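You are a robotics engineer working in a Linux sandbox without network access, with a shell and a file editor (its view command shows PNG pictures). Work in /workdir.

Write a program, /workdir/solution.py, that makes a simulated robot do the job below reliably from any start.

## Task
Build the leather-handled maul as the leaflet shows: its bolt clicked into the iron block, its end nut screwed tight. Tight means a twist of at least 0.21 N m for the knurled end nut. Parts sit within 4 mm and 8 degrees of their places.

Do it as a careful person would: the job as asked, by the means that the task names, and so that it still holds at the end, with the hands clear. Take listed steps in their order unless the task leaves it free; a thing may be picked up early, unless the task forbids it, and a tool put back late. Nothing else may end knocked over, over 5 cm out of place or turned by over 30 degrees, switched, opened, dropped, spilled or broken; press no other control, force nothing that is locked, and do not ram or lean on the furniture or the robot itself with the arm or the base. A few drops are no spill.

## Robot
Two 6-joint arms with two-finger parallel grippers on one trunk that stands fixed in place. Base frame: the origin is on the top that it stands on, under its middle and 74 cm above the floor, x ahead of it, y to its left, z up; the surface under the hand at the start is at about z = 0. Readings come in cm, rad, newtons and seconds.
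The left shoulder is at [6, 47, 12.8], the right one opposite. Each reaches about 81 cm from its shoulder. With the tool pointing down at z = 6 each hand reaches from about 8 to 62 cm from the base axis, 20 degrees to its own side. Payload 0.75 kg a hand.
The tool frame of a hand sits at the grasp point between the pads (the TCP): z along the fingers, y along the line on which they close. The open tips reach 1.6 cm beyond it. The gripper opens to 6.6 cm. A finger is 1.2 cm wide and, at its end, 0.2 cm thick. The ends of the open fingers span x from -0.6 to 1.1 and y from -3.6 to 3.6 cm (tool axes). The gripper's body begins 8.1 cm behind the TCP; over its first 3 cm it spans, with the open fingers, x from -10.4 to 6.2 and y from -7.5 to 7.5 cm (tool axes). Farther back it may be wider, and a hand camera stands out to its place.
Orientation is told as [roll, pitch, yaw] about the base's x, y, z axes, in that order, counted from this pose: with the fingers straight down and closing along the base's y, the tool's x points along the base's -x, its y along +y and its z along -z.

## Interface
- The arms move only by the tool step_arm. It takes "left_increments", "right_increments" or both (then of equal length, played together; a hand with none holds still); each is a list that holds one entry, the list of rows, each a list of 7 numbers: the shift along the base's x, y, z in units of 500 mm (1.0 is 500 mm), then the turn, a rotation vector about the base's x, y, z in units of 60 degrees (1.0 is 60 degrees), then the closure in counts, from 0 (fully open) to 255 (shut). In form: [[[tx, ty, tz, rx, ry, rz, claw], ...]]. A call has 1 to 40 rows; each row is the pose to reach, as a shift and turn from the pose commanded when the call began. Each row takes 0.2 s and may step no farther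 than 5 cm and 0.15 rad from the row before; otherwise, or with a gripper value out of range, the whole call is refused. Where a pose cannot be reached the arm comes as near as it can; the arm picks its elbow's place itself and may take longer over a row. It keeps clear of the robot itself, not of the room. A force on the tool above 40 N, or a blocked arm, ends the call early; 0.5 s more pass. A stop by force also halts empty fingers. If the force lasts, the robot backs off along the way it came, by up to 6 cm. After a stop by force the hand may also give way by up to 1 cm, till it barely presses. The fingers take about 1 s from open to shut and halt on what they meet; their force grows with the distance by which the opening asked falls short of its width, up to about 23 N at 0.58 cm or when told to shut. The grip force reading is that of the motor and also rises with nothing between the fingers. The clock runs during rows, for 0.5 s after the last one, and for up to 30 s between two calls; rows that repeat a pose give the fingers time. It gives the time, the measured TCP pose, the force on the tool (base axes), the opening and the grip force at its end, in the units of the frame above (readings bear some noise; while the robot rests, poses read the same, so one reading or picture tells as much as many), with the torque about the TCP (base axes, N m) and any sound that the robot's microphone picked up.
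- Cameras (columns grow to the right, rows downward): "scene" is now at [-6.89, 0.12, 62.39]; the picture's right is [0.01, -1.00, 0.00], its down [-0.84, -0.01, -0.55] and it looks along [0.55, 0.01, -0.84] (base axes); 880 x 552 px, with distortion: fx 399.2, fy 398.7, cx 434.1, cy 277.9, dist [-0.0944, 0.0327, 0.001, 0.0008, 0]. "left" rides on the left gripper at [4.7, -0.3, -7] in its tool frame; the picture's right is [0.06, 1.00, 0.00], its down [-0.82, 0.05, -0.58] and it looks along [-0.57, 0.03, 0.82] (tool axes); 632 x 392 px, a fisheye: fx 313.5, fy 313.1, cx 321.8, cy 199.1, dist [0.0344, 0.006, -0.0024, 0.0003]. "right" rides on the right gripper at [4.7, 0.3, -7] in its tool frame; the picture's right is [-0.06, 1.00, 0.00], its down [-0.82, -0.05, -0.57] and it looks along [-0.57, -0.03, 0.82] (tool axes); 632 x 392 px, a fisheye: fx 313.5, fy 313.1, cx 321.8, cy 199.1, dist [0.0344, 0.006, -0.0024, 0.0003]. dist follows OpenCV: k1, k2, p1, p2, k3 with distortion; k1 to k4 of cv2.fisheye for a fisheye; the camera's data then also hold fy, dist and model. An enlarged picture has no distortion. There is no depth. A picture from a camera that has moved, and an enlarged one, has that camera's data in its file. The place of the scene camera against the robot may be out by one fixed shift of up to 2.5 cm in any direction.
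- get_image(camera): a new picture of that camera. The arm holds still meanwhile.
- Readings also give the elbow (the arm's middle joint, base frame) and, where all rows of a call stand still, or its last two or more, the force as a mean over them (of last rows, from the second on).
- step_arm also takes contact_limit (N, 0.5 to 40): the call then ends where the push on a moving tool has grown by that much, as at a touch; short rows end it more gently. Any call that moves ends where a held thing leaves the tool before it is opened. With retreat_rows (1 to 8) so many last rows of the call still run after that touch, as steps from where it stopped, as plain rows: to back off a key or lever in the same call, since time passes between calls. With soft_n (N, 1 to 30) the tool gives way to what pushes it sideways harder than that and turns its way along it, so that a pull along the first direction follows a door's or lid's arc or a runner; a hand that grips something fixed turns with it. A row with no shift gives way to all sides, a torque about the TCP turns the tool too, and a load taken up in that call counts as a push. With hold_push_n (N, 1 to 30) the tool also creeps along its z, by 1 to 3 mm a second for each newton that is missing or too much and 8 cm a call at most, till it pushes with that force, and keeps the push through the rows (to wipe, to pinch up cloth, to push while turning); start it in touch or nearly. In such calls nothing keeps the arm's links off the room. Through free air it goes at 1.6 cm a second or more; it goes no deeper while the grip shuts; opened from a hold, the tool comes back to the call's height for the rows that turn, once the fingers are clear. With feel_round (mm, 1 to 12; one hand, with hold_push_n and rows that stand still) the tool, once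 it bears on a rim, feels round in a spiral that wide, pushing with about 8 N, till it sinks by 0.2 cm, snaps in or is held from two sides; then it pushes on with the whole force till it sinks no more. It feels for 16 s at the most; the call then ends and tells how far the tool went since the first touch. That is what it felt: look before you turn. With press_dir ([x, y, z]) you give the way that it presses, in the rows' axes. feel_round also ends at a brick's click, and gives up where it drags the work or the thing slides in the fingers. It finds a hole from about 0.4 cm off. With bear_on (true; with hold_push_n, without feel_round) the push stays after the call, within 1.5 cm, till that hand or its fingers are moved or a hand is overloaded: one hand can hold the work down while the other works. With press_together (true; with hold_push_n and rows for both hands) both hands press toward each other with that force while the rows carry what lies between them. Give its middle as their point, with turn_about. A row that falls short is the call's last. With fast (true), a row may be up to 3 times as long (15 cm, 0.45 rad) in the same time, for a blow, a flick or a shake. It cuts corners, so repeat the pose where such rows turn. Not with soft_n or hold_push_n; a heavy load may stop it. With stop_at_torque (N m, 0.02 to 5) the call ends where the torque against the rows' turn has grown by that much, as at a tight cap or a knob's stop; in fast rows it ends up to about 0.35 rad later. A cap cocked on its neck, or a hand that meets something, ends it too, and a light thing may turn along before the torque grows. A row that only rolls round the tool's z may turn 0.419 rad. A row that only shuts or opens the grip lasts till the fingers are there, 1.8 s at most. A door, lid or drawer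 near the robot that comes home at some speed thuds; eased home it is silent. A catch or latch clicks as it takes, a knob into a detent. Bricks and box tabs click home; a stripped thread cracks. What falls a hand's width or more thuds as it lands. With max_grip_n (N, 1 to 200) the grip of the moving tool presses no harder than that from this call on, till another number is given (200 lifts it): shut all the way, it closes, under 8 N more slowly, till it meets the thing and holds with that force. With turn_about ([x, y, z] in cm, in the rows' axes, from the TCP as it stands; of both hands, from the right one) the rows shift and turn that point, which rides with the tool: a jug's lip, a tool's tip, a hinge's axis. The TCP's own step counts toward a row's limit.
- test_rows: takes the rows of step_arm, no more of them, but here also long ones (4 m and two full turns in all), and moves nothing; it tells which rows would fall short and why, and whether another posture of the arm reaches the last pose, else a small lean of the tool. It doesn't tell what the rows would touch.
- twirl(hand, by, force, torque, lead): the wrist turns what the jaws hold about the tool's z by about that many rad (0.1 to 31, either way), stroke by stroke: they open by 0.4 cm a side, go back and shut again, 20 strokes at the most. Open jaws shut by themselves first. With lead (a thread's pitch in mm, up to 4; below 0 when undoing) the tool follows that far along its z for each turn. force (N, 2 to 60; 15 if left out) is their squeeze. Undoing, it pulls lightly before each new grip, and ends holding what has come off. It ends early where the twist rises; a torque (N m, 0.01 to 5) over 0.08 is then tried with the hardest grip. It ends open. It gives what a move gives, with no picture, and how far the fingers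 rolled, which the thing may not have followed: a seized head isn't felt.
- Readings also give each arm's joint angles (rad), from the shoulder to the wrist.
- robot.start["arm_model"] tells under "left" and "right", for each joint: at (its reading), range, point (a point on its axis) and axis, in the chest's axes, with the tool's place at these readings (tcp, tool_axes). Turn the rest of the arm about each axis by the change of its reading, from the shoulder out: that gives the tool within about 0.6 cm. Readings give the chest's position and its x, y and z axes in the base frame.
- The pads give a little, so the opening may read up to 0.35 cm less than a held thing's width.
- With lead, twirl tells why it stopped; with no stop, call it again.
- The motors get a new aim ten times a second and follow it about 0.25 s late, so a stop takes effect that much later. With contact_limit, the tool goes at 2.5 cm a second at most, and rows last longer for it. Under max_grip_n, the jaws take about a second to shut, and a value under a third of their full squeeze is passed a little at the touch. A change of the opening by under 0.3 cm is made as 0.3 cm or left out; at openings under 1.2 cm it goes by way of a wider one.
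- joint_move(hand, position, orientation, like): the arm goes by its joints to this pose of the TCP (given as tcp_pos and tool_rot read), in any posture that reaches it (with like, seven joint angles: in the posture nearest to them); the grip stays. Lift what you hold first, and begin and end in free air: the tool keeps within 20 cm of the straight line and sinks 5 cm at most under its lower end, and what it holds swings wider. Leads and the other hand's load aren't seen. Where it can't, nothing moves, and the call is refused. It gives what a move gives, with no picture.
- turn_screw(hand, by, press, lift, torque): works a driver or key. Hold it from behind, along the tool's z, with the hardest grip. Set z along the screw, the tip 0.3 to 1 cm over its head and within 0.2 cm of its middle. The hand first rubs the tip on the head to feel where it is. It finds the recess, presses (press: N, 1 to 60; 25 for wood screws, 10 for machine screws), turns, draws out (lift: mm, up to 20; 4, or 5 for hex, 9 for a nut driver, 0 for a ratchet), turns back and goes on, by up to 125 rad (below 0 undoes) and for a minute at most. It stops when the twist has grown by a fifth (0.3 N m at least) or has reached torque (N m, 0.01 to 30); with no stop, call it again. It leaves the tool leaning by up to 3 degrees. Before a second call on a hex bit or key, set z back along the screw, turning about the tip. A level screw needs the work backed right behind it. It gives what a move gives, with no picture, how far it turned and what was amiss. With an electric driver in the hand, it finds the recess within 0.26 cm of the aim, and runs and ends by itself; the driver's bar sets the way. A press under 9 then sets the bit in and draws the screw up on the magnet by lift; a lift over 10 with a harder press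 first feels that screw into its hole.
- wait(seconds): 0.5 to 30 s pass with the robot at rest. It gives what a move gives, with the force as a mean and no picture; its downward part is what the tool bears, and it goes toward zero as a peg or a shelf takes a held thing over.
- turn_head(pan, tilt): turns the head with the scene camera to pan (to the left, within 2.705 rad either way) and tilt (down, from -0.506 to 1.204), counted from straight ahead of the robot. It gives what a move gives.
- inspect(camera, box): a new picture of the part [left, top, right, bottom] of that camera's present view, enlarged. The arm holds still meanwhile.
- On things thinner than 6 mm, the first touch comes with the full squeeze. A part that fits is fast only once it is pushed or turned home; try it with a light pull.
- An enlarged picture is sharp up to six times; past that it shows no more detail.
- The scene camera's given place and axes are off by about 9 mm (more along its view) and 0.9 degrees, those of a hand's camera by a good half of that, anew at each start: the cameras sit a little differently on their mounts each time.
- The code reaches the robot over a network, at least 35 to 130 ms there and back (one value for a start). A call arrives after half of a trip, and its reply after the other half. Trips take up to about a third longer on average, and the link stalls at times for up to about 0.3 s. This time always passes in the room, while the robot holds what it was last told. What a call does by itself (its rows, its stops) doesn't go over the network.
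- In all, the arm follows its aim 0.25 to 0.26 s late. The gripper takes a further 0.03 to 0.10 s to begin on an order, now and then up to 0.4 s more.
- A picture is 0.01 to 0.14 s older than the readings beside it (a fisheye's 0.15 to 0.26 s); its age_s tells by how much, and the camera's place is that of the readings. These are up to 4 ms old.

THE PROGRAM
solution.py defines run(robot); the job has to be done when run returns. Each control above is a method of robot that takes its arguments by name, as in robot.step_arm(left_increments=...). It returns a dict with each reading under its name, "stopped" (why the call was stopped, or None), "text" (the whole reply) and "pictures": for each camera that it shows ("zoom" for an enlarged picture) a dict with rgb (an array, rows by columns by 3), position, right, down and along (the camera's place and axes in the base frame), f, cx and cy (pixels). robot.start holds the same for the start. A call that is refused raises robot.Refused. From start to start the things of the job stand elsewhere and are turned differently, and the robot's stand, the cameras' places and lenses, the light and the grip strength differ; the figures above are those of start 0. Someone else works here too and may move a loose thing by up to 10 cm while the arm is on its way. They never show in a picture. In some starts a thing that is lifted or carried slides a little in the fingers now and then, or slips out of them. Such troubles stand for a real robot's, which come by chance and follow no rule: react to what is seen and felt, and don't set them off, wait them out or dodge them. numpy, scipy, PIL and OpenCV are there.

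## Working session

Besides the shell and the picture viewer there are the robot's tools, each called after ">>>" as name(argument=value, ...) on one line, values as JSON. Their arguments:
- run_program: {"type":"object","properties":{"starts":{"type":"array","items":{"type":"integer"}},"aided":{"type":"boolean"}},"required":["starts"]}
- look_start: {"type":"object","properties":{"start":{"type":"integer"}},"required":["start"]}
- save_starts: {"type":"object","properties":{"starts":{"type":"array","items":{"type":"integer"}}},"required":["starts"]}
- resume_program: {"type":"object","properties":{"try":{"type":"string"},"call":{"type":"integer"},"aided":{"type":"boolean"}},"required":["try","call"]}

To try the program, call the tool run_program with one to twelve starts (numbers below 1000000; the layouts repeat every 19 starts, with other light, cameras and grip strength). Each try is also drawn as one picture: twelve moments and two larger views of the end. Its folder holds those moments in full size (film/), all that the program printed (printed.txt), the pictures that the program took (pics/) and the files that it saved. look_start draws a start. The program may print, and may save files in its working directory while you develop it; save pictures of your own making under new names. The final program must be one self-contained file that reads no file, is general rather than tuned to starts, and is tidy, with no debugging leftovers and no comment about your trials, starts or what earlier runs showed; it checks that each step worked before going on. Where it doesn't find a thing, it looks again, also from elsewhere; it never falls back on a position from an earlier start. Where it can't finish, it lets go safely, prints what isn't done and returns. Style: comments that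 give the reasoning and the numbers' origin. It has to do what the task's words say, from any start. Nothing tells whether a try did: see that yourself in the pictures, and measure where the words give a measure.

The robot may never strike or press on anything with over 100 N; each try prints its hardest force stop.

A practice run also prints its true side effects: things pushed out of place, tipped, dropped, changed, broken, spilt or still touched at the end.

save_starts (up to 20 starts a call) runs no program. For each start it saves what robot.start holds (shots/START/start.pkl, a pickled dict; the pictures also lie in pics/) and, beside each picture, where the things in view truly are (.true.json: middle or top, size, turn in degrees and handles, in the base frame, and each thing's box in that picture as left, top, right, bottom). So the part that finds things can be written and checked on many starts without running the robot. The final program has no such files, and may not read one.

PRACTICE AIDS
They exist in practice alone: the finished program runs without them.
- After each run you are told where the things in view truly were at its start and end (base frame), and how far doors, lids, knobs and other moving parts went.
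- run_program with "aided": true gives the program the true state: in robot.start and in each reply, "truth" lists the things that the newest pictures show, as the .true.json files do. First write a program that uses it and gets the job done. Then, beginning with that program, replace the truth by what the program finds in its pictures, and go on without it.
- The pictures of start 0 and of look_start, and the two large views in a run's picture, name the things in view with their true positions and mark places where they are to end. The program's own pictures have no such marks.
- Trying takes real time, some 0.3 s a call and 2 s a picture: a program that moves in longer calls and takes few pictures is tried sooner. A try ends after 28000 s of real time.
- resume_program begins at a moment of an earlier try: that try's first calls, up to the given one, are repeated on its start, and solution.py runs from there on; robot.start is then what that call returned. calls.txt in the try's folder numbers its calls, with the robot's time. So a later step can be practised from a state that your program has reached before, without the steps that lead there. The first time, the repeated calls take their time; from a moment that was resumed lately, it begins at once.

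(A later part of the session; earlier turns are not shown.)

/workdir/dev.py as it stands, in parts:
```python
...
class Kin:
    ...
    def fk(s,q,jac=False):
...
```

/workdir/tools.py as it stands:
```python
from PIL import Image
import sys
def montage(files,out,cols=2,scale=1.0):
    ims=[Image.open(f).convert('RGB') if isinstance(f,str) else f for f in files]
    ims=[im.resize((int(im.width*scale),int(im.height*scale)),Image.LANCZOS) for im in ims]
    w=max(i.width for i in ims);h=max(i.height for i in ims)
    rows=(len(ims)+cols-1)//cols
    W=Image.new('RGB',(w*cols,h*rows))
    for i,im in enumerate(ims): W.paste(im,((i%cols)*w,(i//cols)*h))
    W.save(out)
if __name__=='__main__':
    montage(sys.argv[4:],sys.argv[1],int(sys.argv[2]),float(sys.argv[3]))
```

```bash
cd /workdir && python3 -c "
import pickle,json,numpy as np
for i in range(19):
    T=json.load(open(f'shots/{i}/pics/000_scene.true.json')); T=T['things'] if isinstance(T,dict) else T
    print(i,' '.join(t['name'].split()[-1][:4]+':%.0f,%.0f'%tuple(t['centre'][:2]) for t in T if 'tray' not in t['name']))
print(set(t['name'] for t in T))
print([t for t in T if 'bolt' in t['name'] or 'leaf' in t['name']])
"; head -12 runs/007_start0/calls.txt; ls runs/006_start0/pics | head -50; ls pics
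```

```text
0 bloc:38,-1 head:36,15 plat:26,29 plat:26,21 ferr:26,14 weig:36,22 ring:35,-16 ring:26,-16 ring:35,-30 ring:35,-24 ring:26,-24 pomm:26,-31 bolt:36,29 nut:31,-37
1 bloc:39,-7 head:35,11 plat:26,26 plat:26,18 ferr:26,10 weig:35,18 ring:34,-22 ring:25,-22 ring:34,-36 ring:34,-28 ring:25,-29 pomm:10,-32 bolt:35,26 nut:30,-42
2 bloc:36,1 head:35,16 plat:26,30 plat:26,22 ferr:26,15 weig:35,23 ring:35,-16 ring:26,-16 ring:35,-30 ring:35,-24 ring:26,-24 pomm:13,-34 bolt:35,30 nut:31,-37 leaf:57,-2
3 bloc:26,4 head:25,21 plat:16,36 plat:16,28 ferr:16,20 weig:25,28 ring:25,-12 ring:16,-12 ring:25,-26 ring:25,-18 ring:16,-18 pomm:6,-26 bolt:25,36 nut:21,-32 leaf:47,14
4 bloc:24,-8 head:30,11 plat:21,26 plat:21,18 ferr:21,10 weig:30,18 ring:30,-22 ring:21,-22 ring:30,-36 ring:30,-28 ring:21,-28 pomm:21,-36 bolt:30,26 nut:26,-42 leaf:54,5
5 bloc:32,-7 head:30,11 plat:21,26 plat:21,18 ferr:21,10 weig:30,18 ring:29,-21 ring:21,-21 ring:28,-35 ring:29,-28 ring:20,-28 pomm:20,-35 bolt:30,26 nut:24,-42 leaf:52,3
6 bloc:32,-11 head:30,6 plat:21,20 plat:21,12 ferr:21,5 weig:30,13 ring:30,-26 ring:21,-26 ring:30,-40 ring:30,-34 ring:21,-34 pomm:21,-41 bolt:30,20 nut:26,-47 leaf:53,-6
7 bloc:28,-6 head:30,11 plat:21,26 plat:21,18 ferr:21,10 weig:30,18 ring:30,-22 ring:22,-21 ring:30,-36 ring:30,-29 ring:21,-28 pomm:21,-36 bolt:30,26 nut:26,-42 leaf:52,-6
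8 bloc:28,1 head:25,16 plat:16,30 plat:16,22 ferr:16,15 weig:25,23 ring:25,-16 ring:16,-16 ring:25,-30 ring:25,-24 ring:16,-24 pomm:-0,-30 bolt:25,30 nut:21,-37 leaf:50,-14
9 bloc:33,7 head:31,21 plat:21,36 plat:22,28 ferr:22,20 weig:31,28 ring:32,-13 ring:23,-12 ring:30,-27 ring:31,-20 ring:22,-19 pomm:22,-26 bolt:31,36 nut:26,-33 leaf:52,3
10 bloc:36,1 head:40,16 plat:31,31 plat:31,23 ferr:31,15 weig:41,23 ring:40,-17 ring:31,-17 ring:39,-31 ring:39,-24 ring:31,-24 pomm:30,-31 bolt:41,31 nut:34,-38
11 bloc:33,-6 head:35,11 plat:26,26 plat:26,18 ferr:26,10 weig:35,18 ring:35,-22 ring:26,-22 ring:35,-36 ring:35,-28 ring:26,-28 pomm:13,-34 bolt:35,26 nut:31,-42
12 bloc:27,-7 head:30,11 plat:21,26 plat:21,18 ferr:21,10 weig:30,18 ring:30,-23 ring:22,-22 ring:29,-37 ring:30,-30 ring:21,-29 pomm:21,-37 bolt:30,26 nut:24,-43 leaf:50,-14
13 bloc:28,-6 head:30,11 plat:21,26 plat:21,18 ferr:21,10 weig:30,18 ring:30,-22 ring:21,-22 ring:30,-36 ring:30,-28 ring:21,-28 pomm:21,-36 bolt:30,26 nut:26,-42 leaf:52,-10
14 bloc:32,-5 head:31,10 plat:22,25 plat:22,17 ferr:22,9 weig:31,17 ring:29,-22 ring:21,-22 ring:29,-36 ring:29,-29 ring:21,-29 pomm:20,-37 bolt:31,25 nut:25,-43 leaf:53,-12
15 bloc:27,-6 head:30,11 plat:21,26 plat:21,18 ferr:21,10 weig:30,18 ring:30,-21 ring:22,-21 ring:30,-35 ring:30,-28 ring:22,-28 pomm:22,-36 bolt:30,26 nut:26,-42 leaf:49,6
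16 bloc:32,-3 head:35,16 plat:26,30 plat:26,22 ferr:26,15 weig:35,23 ring:36,-18 ring:27,-18 ring:35,-32 ring:35,-25 ring:27,-25 pomm:16,-34 bolt:35,30 nut:31,-38
17 bloc:25,0 head:25,16 plat:16,30 plat:16,22 ferr:16,15 weig:25,23 ring:26,-17 ring:17,-17 ring:25,-31 ring:25,-24 ring:17,-24 pomm:2,-33 bolt:25,30 nut:20,-38 leaf:46,6
18 bloc:28,-0 head:30,16 plat:21,30 plat:21,22 ferr:21,15 weig:30,23 ring:30,-16 ring:21,-16 ring:30,-30 ring:30,-24 ring:21,-24 pomm:10,-28 bolt:30,30 nut:26,-37 leaf:55,-12
{'steel core weight', 'leaflet', 'brass pommel', 'silver ferrule', 'iron block', 'long hex bolt', 'knurled end nut', 'tan leather grip ring', 'brass end plate', 'red leather grip ring', 'nylon maul head', 'grip parts tray', 'black leather grip ring'}
[{'name': 'long hex bolt', 'centre': [30.3, 30.5, 10.6], 'size': [1.7, 2.0, 20.5], 'yaw': -90.0, 'tilt': 0, 'foot_top_z': [0.4, 20.9], 'box': [188, 136, 255, 236]}, {'name': 'leaflet', 'centre': [55.1, -12.1, 13.3], 'size': [42.0, 19.3, 26.5], 'yaw': -90.0, 'tilt': 0, 'foot_top_z': [0.0, 26.5], 'box': [388, -11, 683, 170]}]
1 0.8 s step_arm
2 2.6 s step_arm
3 3.7 s step_arm
4 5.5 s step_arm
5 7.6 s joint_move
6 13.9 s step_arm
7 14.0 s get_image
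8 20.3 s step_arm
9 20.4 s get_image
10 26.7 s step_arm
11 26.9 s get_image
12 33.1 s step_arm
000_left.json
000_left.png
000_right.json
000_right.png
000_scene.json
000_scene.png
007_scene.json
007_scene.png
011_zoom.json
011_zoom.png
012_zoom.json
012_zoom.png
014_zoom.json
014_zoom.png
021_zoom.json
021_zoom.png
026_zoom.json
026_zoom.png
033_left.json
033_left.png
035_left.json
035_left.png
038_left.json
038_left.png
040_left.json
040_left.png
043_left.json
043_left.png
045_left.json
045_left.png
049_left.json
049_left.png
050_zoom.json
050_zoom.png
053_left.json
053_left.png
055_left.json
055_left.png
056_zoom.json
056_zoom.png
058_left.json
058_left.png
061_left.json
061_left.png
062_zoom.json
062_zoom.png
064_left.json
064_left.png
068_left.json
068_left.png
```

```bash
cd /workdir && ls runs/003_start0/pics runs/004_start0/pics runs/005_start0/pics | tr '\n' ' ' | sed 's/[0-9a-z_]*\.json //g'; ls tmp | tr '\n' ' '; python3 -c "
import pickle
L=pickle.load(open('runs/007_start0/log.pkl','rb'))
e=L['log'][5]; print(e['r']['text']); print({k:(type(v)) for k,v in e['r'].items()})
e=L['log'][6]; print(e['r']['text']); print({k:(v if k!='rgb' else v.shape) for k,v in e['r']['pictures']['left'].items()})
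"
```

```text
runs/003_start0/pics: 000_left.png 000_right.png 000_scene.png 003_scene.png 004_zoom.png 005_zoom.png 006_zoom.png 007_zoom.png 008_zoom.png 009_zoom.png 010_zoom.png 011_zoom.png 012_zoom.png 013_zoom.png 014_zoom.png 015_zoom.png  runs/004_start0/pics: 000_left.png 000_right.png 000_scene.png  runs/005_start0/pics: 000_left.png 000_right.png 000_scene.png 007_left.png 008_right.png 009_scene.png 010_zoom.png 100_left.png 101_right.png 119_scene.png 120_zoom.png 122_scene.png 123_zoom.png 125_scene.png 126_zoom.png 128_zoom.png 129_left.png a.png all0.png all12.png all18.png all6.png b.png cal2.pkl caldata.pkl mount.pkl time: 13.9
left_tcp_pos: [28.32, 7.93, 11.73]
left_tool_rot: [-0.012, -0.453, -1.576]
left_wrist_force: [-2.7, 4.1, -0.6]
left_mean force: [-3.36, 4.38, -0.82]
left_ft_torque: [-0.09, 0.04, 0.04]
left_finger_gap: 6.6
left_finger_force: 0.0
left_joint angles: [0.93, 0.147, 0.0, 1.834, 0.377, 0.834, -0.857]
left_elbow: [12.09, 38.8, 41.61]
right_tcp_pos: [23.95, -25.64, 30.22]
right_tool_rot: [0.0, 0.0, 0.005]
right_wrist_force: [1.3, 2.8, 2.3]
right_mean force: [2.31, 2.69, 1.48]
right_ft_torque: [0.09, -0.04, -0.03]
right_finger_gap: 6.6
right_finger_force: 0.0
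right_joint angles: [0.871, -0.239, 0.0, 1.581, 0.002, 1.799, 0.866]
right_elbow: [5.2, -48.0, 43.39]
left joints allow a turn about the tool's z of: [2.094, -3.84]
chest position: [-0.0, -0.0, 12.8]
chest axes: [[1.0, 0.0, 0.0], [0.0, 1.0, 0.0], [0.0, 0.0, 1.0]]
head pan, tilt: [0.014, 0.99]
{'stopped': <class 'NoneType'>, 'text': <class 'str'>, 'time': <class 'float'>, 'left_tcp_pos': <class 'list'>, 'left_tool_rot': <class 'list'>, 'left_wrist_force': <class 'list'>, 'left_mean force': <class 'list'>, 'left_ft_torque': <class 'list'>, 'left_finger_gap': <class 'float'>, 'left_finger_force': <class 'float'>, 'left_joint angles': <class 'list'>, 'left_elbow': <class 'list'>, 'right_tcp_pos': <class 'list'>, 'right_tool_rot': <class 'list'>, 'right_wrist_force': <class 'list'>, 'right_mean force': <class 'list'>, 'right_ft_torque': <class 'list'>, 'right_finger_gap': <class 'float'>, 'right_finger_force': <class 'float'>, 'right_joint angles': <class 'list'>, 'right_elbow': <class 'list'>, "left joints allow a turn about the tool's z of": <class 'list'>, 'chest position': <class 'list'>, 'chest axes': <class 'list'>, 'head pan, tilt': <class 'list'>, 'truth': <class 'list'>, 'pictures': <class 'dict'>}
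taken
{'position': array([28.08, 15.29, 16.  ]), 'right': array([ 0.9984,  0.0434, -0.0365]), 'down': array([ 0.0529, -0.4818,  0.8747]), 'along': array([ 0.0204, -0.8753, -0.4833]), 'f': 313.5, 'cx': 321.8, 'cy': 199.1, 'fy': 313.1, 'dist': array([ 0.0344,  0.006 , -0.0024,  0.0003]), 'model': 'fisheye', 'age_s': 0.231, 'rgb': (392, 632, 3)}
```

View /workdir/runs/003_start0/pics/004_zoom.png

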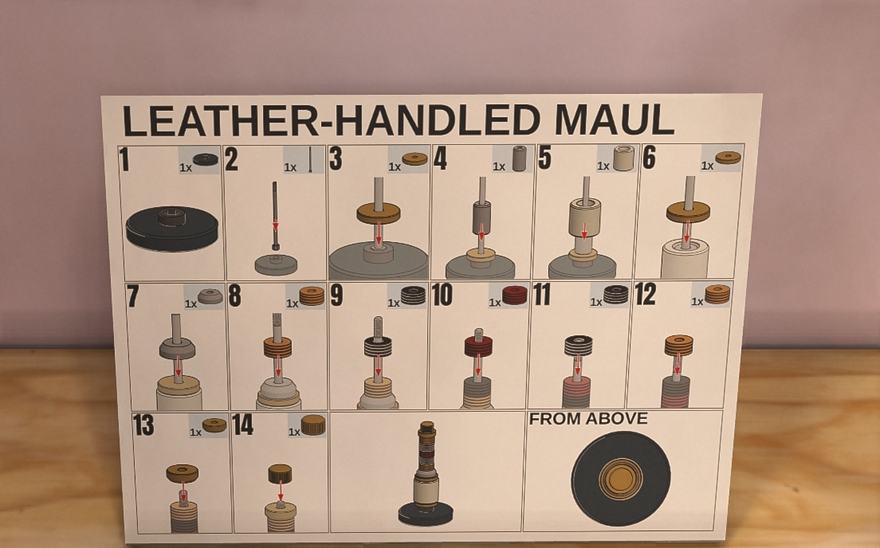

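```bash
cd /workdir && python3 tools.py tmp/a.png 3 0.6 runs/006_start0/pics/0{49_left,50_zoom,55_left,56_zoom,61_left,62_zoom}.png
```

```text
(no output)
```

View /workdir/tmp/a.png

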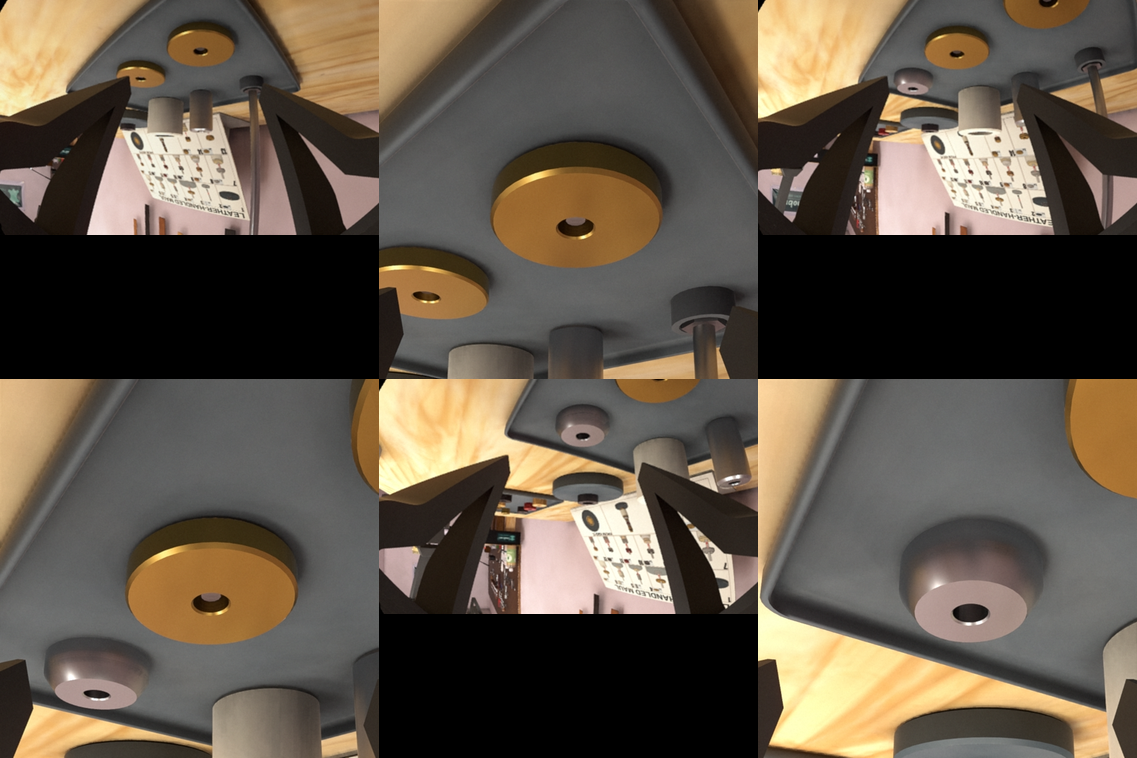

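```bash
cd /workdir && ls runs/006_start0/pics | grep zoom.png | tr '\n' ' '; python3 tools.py tmp/a.png 6 0.3 runs/006_start0/pics/*zoom.png
```

```text
011_zoom.png 012_zoom.png 014_zoom.png 021_zoom.png 026_zoom.png 050_zoom.png 056_zoom.png 062_zoom.png 069_zoom.png 078_zoom.png 084_zoom.png 090_zoom.png 096_zoom.png 102_zoom.png 107_zoom.png 113_zoom.png 119_zoom.png 
```

View /workdir/tmp/a.png

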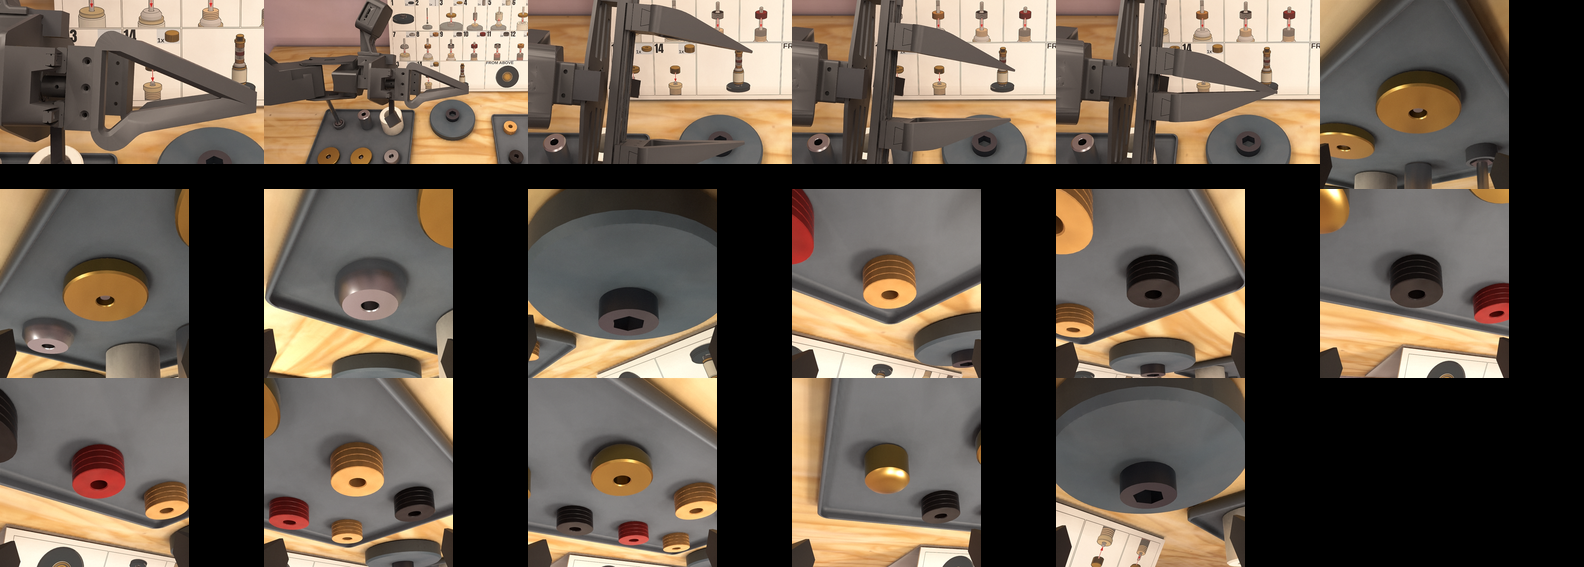

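```bash
cd /workdir && python3 -c "
from PIL import Image; import tools
a=Image.open('runs/006_start0/pics/069_zoom.png').crop((200,320,440,520)).resize((480,400))
b=Image.open('runs/006_start0/pics/050_zoom.png').crop((440,460,632,620)).resize((480,400))
c=Image.open('runs/006_start0/pics/012_zoom.png').crop((180,330,330,455)).resize((480,400))
tools.montage([a.point(lambda v:255*(v/255)**.6),b.point(lambda v:255*(v/255)**.6),c.point(lambda v:255*(v/255)**.6)],'tmp/a.png',3,1)
"; python3 tools.py tmp/b.png 6 0.25 runs/003_start0/pics/*zoom.png
```

```text
(no output)
```

View /workdir/tmp/a.png

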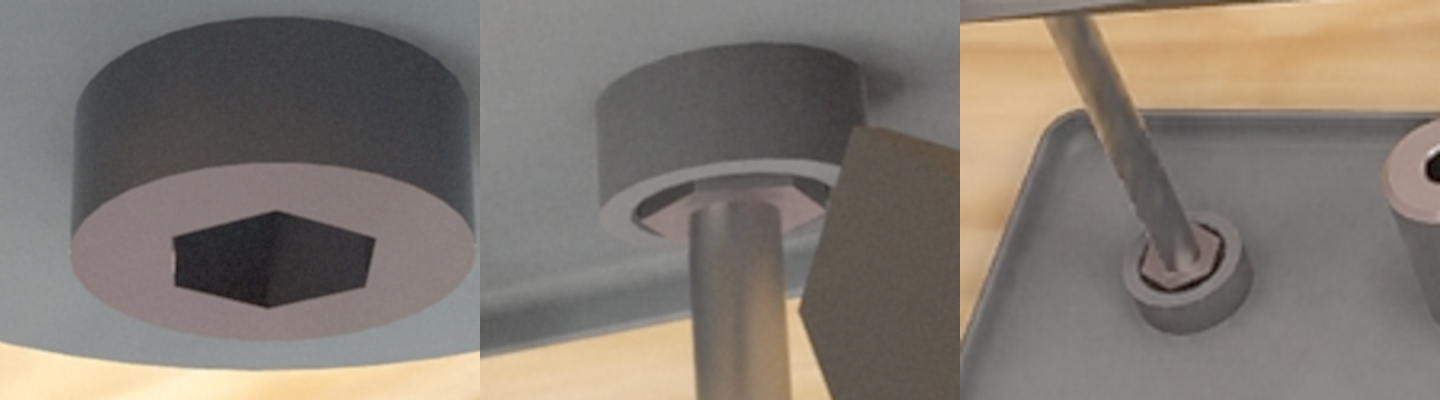

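View /workdir/tmp/b.png

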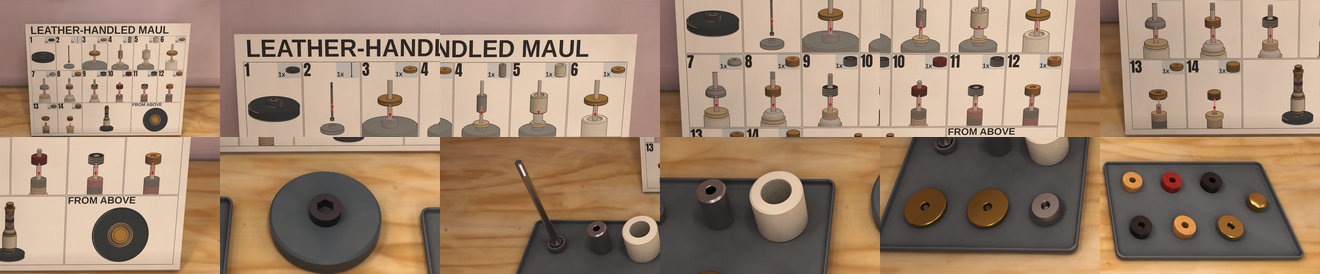

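```bash
cd /workdir && cat > an7.py <<'E'
from dev import *
np.set_printoptions(linewidth=200,suppress=True,precision=2)
for st in (0,7):
    L=pickle.load(open(f'runs/007_start{st}/log.pkl','rb'))
    for h in('left','right'):
        k=Kin(L['start'],h); E=[e for e in L['log'] if e.get('hand')==h and 'qcmd' in e]
        q=np.array([np.array(e['r'][h+'_joint angles'])[J] for e in E]); qc=np.array([e['qcmd'] for e in E])
        # direction at the end of path
        dirs=np.sign(qc-np.array([e['qprev'] for e in E])); big=abs(qc-np.array([e['qprev'] for e in E]))>.15
        G=[]
        for qq in q:
            p,R,Jm=k.fk(qq,True); ax=Jm[3:].T; com=p+R@[-1.5,0,-11.5]; G.append((Jm[:3]+np.cross(ax,com-p).T)[2])
        G=np.array(G)
        print(st,h,'fk-reading',np.mean([k.fk(qq)[0]-e['r'][h+'_tcp_pos'] for qq,e in zip(q,E)],0),np.std([k.fk(qq)[0]-e['r'][h+'_tcp_pos'] for qq,e in zip(q,E)],0))
        for j in range(6):
            m=big[:,j]; y=(q-qc)[m,j]*1e3; A=np.c_[np.ones(m.sum()),dirs[m,j]]
            w=np.ones(len(y))
            for i in range(8):
                x=np.linalg.lstsq(A*w[:,None],y*w,rcond=None)[0]; r=y-A@x; w=1/np.sqrt(1+(r/1.5)**2)
            A2=np.c_[A,G[m,j]-G[m,j].mean(),(G[m,j]-G[m,j].mean())*dirs[m,j]]
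            for i in range(8):
                x2=np.linalg.lstsq(A2*w[:,None],y*w,rcond=None)[0]; r2=y-A2@x2; w=1/np.sqrt(1+(r2/1.5)**2)
            print('  j',j+1,m.sum(),x,'mad %.2f'%(1.48*np.median(abs(r))),'| G %.1f'%G[m,j].mean(),x2,'mad %.2f'%(1.48*np.median(abs(r2))))
E
python3 an7.py
```

```text
0 left fk-reading [-0.    0.01 -0.  ] [0.02 0.03 0.04]
  j 1 10 [ 0.63 -2.38] mad 2.10 | G 0.0 [ 0.67 -2.34  0.    0.  ] mad 2.09
  j 2 10 [12.34 -9.24] mad 3.13 | G -39.4 [  9.35 -13.72  -1.15  -0.68] mad 0.82
  j 3 16 [ 8.41 -9.87] mad 2.68 | G -31.9 [ 8.54 -9.48 -0.53  0.23] mad 1.53
  j 4 24 [-0.53 -4.24] mad 2.89 | G -0.5 [ 0.79 -3.97 -0.09 -0.62] mad 2.13
  j 5 16 [-0.92 -3.03] mad 2.68 | G -2.7 [-0.21 -2.52 -0.36 -0.13] mad 1.92
  j 6 27 [-0.92 -4.52] mad 3.36 | G 0.0 [-0.92 -4.47 22.18 17.95] mad 3.51
0 right fk-reading [-0.    0.01  0.  ] [0.03 0.02 0.03]
  j 1 12 [ 0.41 -4.62] mad 1.95 | G 0.0 [ 0.44 -4.65  0.    0.  ] mad 1.90
  j 2 19 [11.48 -7.64] mad 3.13 | G -39.4 [ 14.19 -11.71  -0.62   0.17] mad 1.44
  j 3 21 [ 7.79 -7.61] mad 3.08 | G -30.8 [ 8.07 -7.48 -0.05 -0.18] mad 2.06
  j 4 26 [ 1.29 -1.21] mad 3.77 | G 0.2 [ 2.04 -0.22 -0.08 -0.27] mad 3.05
  j 5 22 [-0.96 -1.57] mad 4.61 | G -2.6 [-0.38 -0.93 -0.66 -0.46] mad 1.97
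  j 6 30 [-0.79 -2.08] mad 5.29 | G 0.0 [-0.81 -2.39 56.88 15.82] mad 4.68
7 left fk-reading [0. 0. 0.] [0.03 0.02 0.03]
  j 1 12 [ 0.16 -1.47] mad 1.14 | G 0.0 [ 0.16 -1.46  0.    0.  ] mad 1.14
  j 2 11 [14.21 -7.78] mad 2.51 | G -42.7 [16.21 -8.98 -0.02  0.72] mad 0.33
  j 3 13 [ 7.18 -5.83] mad 2.66 | G -31.9 [ 7.42 -5.57 -0.33 -0.11] mad 2.95
  j 4 27 [-1.09 -2.38] mad 4.13 | G -0.1 [-0.47 -1.35 -0.5  -0.14] mad 3.02
  j 5 17 [-1.59 -2.01] mad 5.99 | G -2.5 [-0.77 -2.32  0.2  -0.55] mad 3.75
  j 6 29 [ 0.51 -4.47] mad 5.24 | G 0.0 [  0.39  -4.38  35.88 -23.54] mad 4.56
7 right fk-reading [ 0.01 -0.01  0.  ] [0.02 0.02 0.03]
  j 1 16 [ 0.13 -2.88] mad 3.46 | G 0.0 [ 0.14 -2.86  0.    0.  ] mad 3.43
  j 2 18 [ 7.18 -5.4 ] mad 4.13 | G -30.2 [ 9.32 -6.52 -0.24  0.48] mad 2.18
  j 3 21 [ 8.85 -7.02] mad 3.48 | G -30.1 [ 9.16 -6.64 -0.17 -0.3 ] mad 3.30
  j 4 26 [ 3.39 -2.33] mad 4.84 | G -0.9 [ 2.54 -1.36 -0.44  0.12] mad 4.39
  j 5 21 [-4.34 -0.39] mad 5.77 | G -2.1 [-4.05  0.27 -0.73 -0.39] mad 2.12
  j 6 28 [-3.68 -3.15] mad 2.99 | G 0.0 [ -4.04  -2.82 -69.44  85.56] mad 2.28
```

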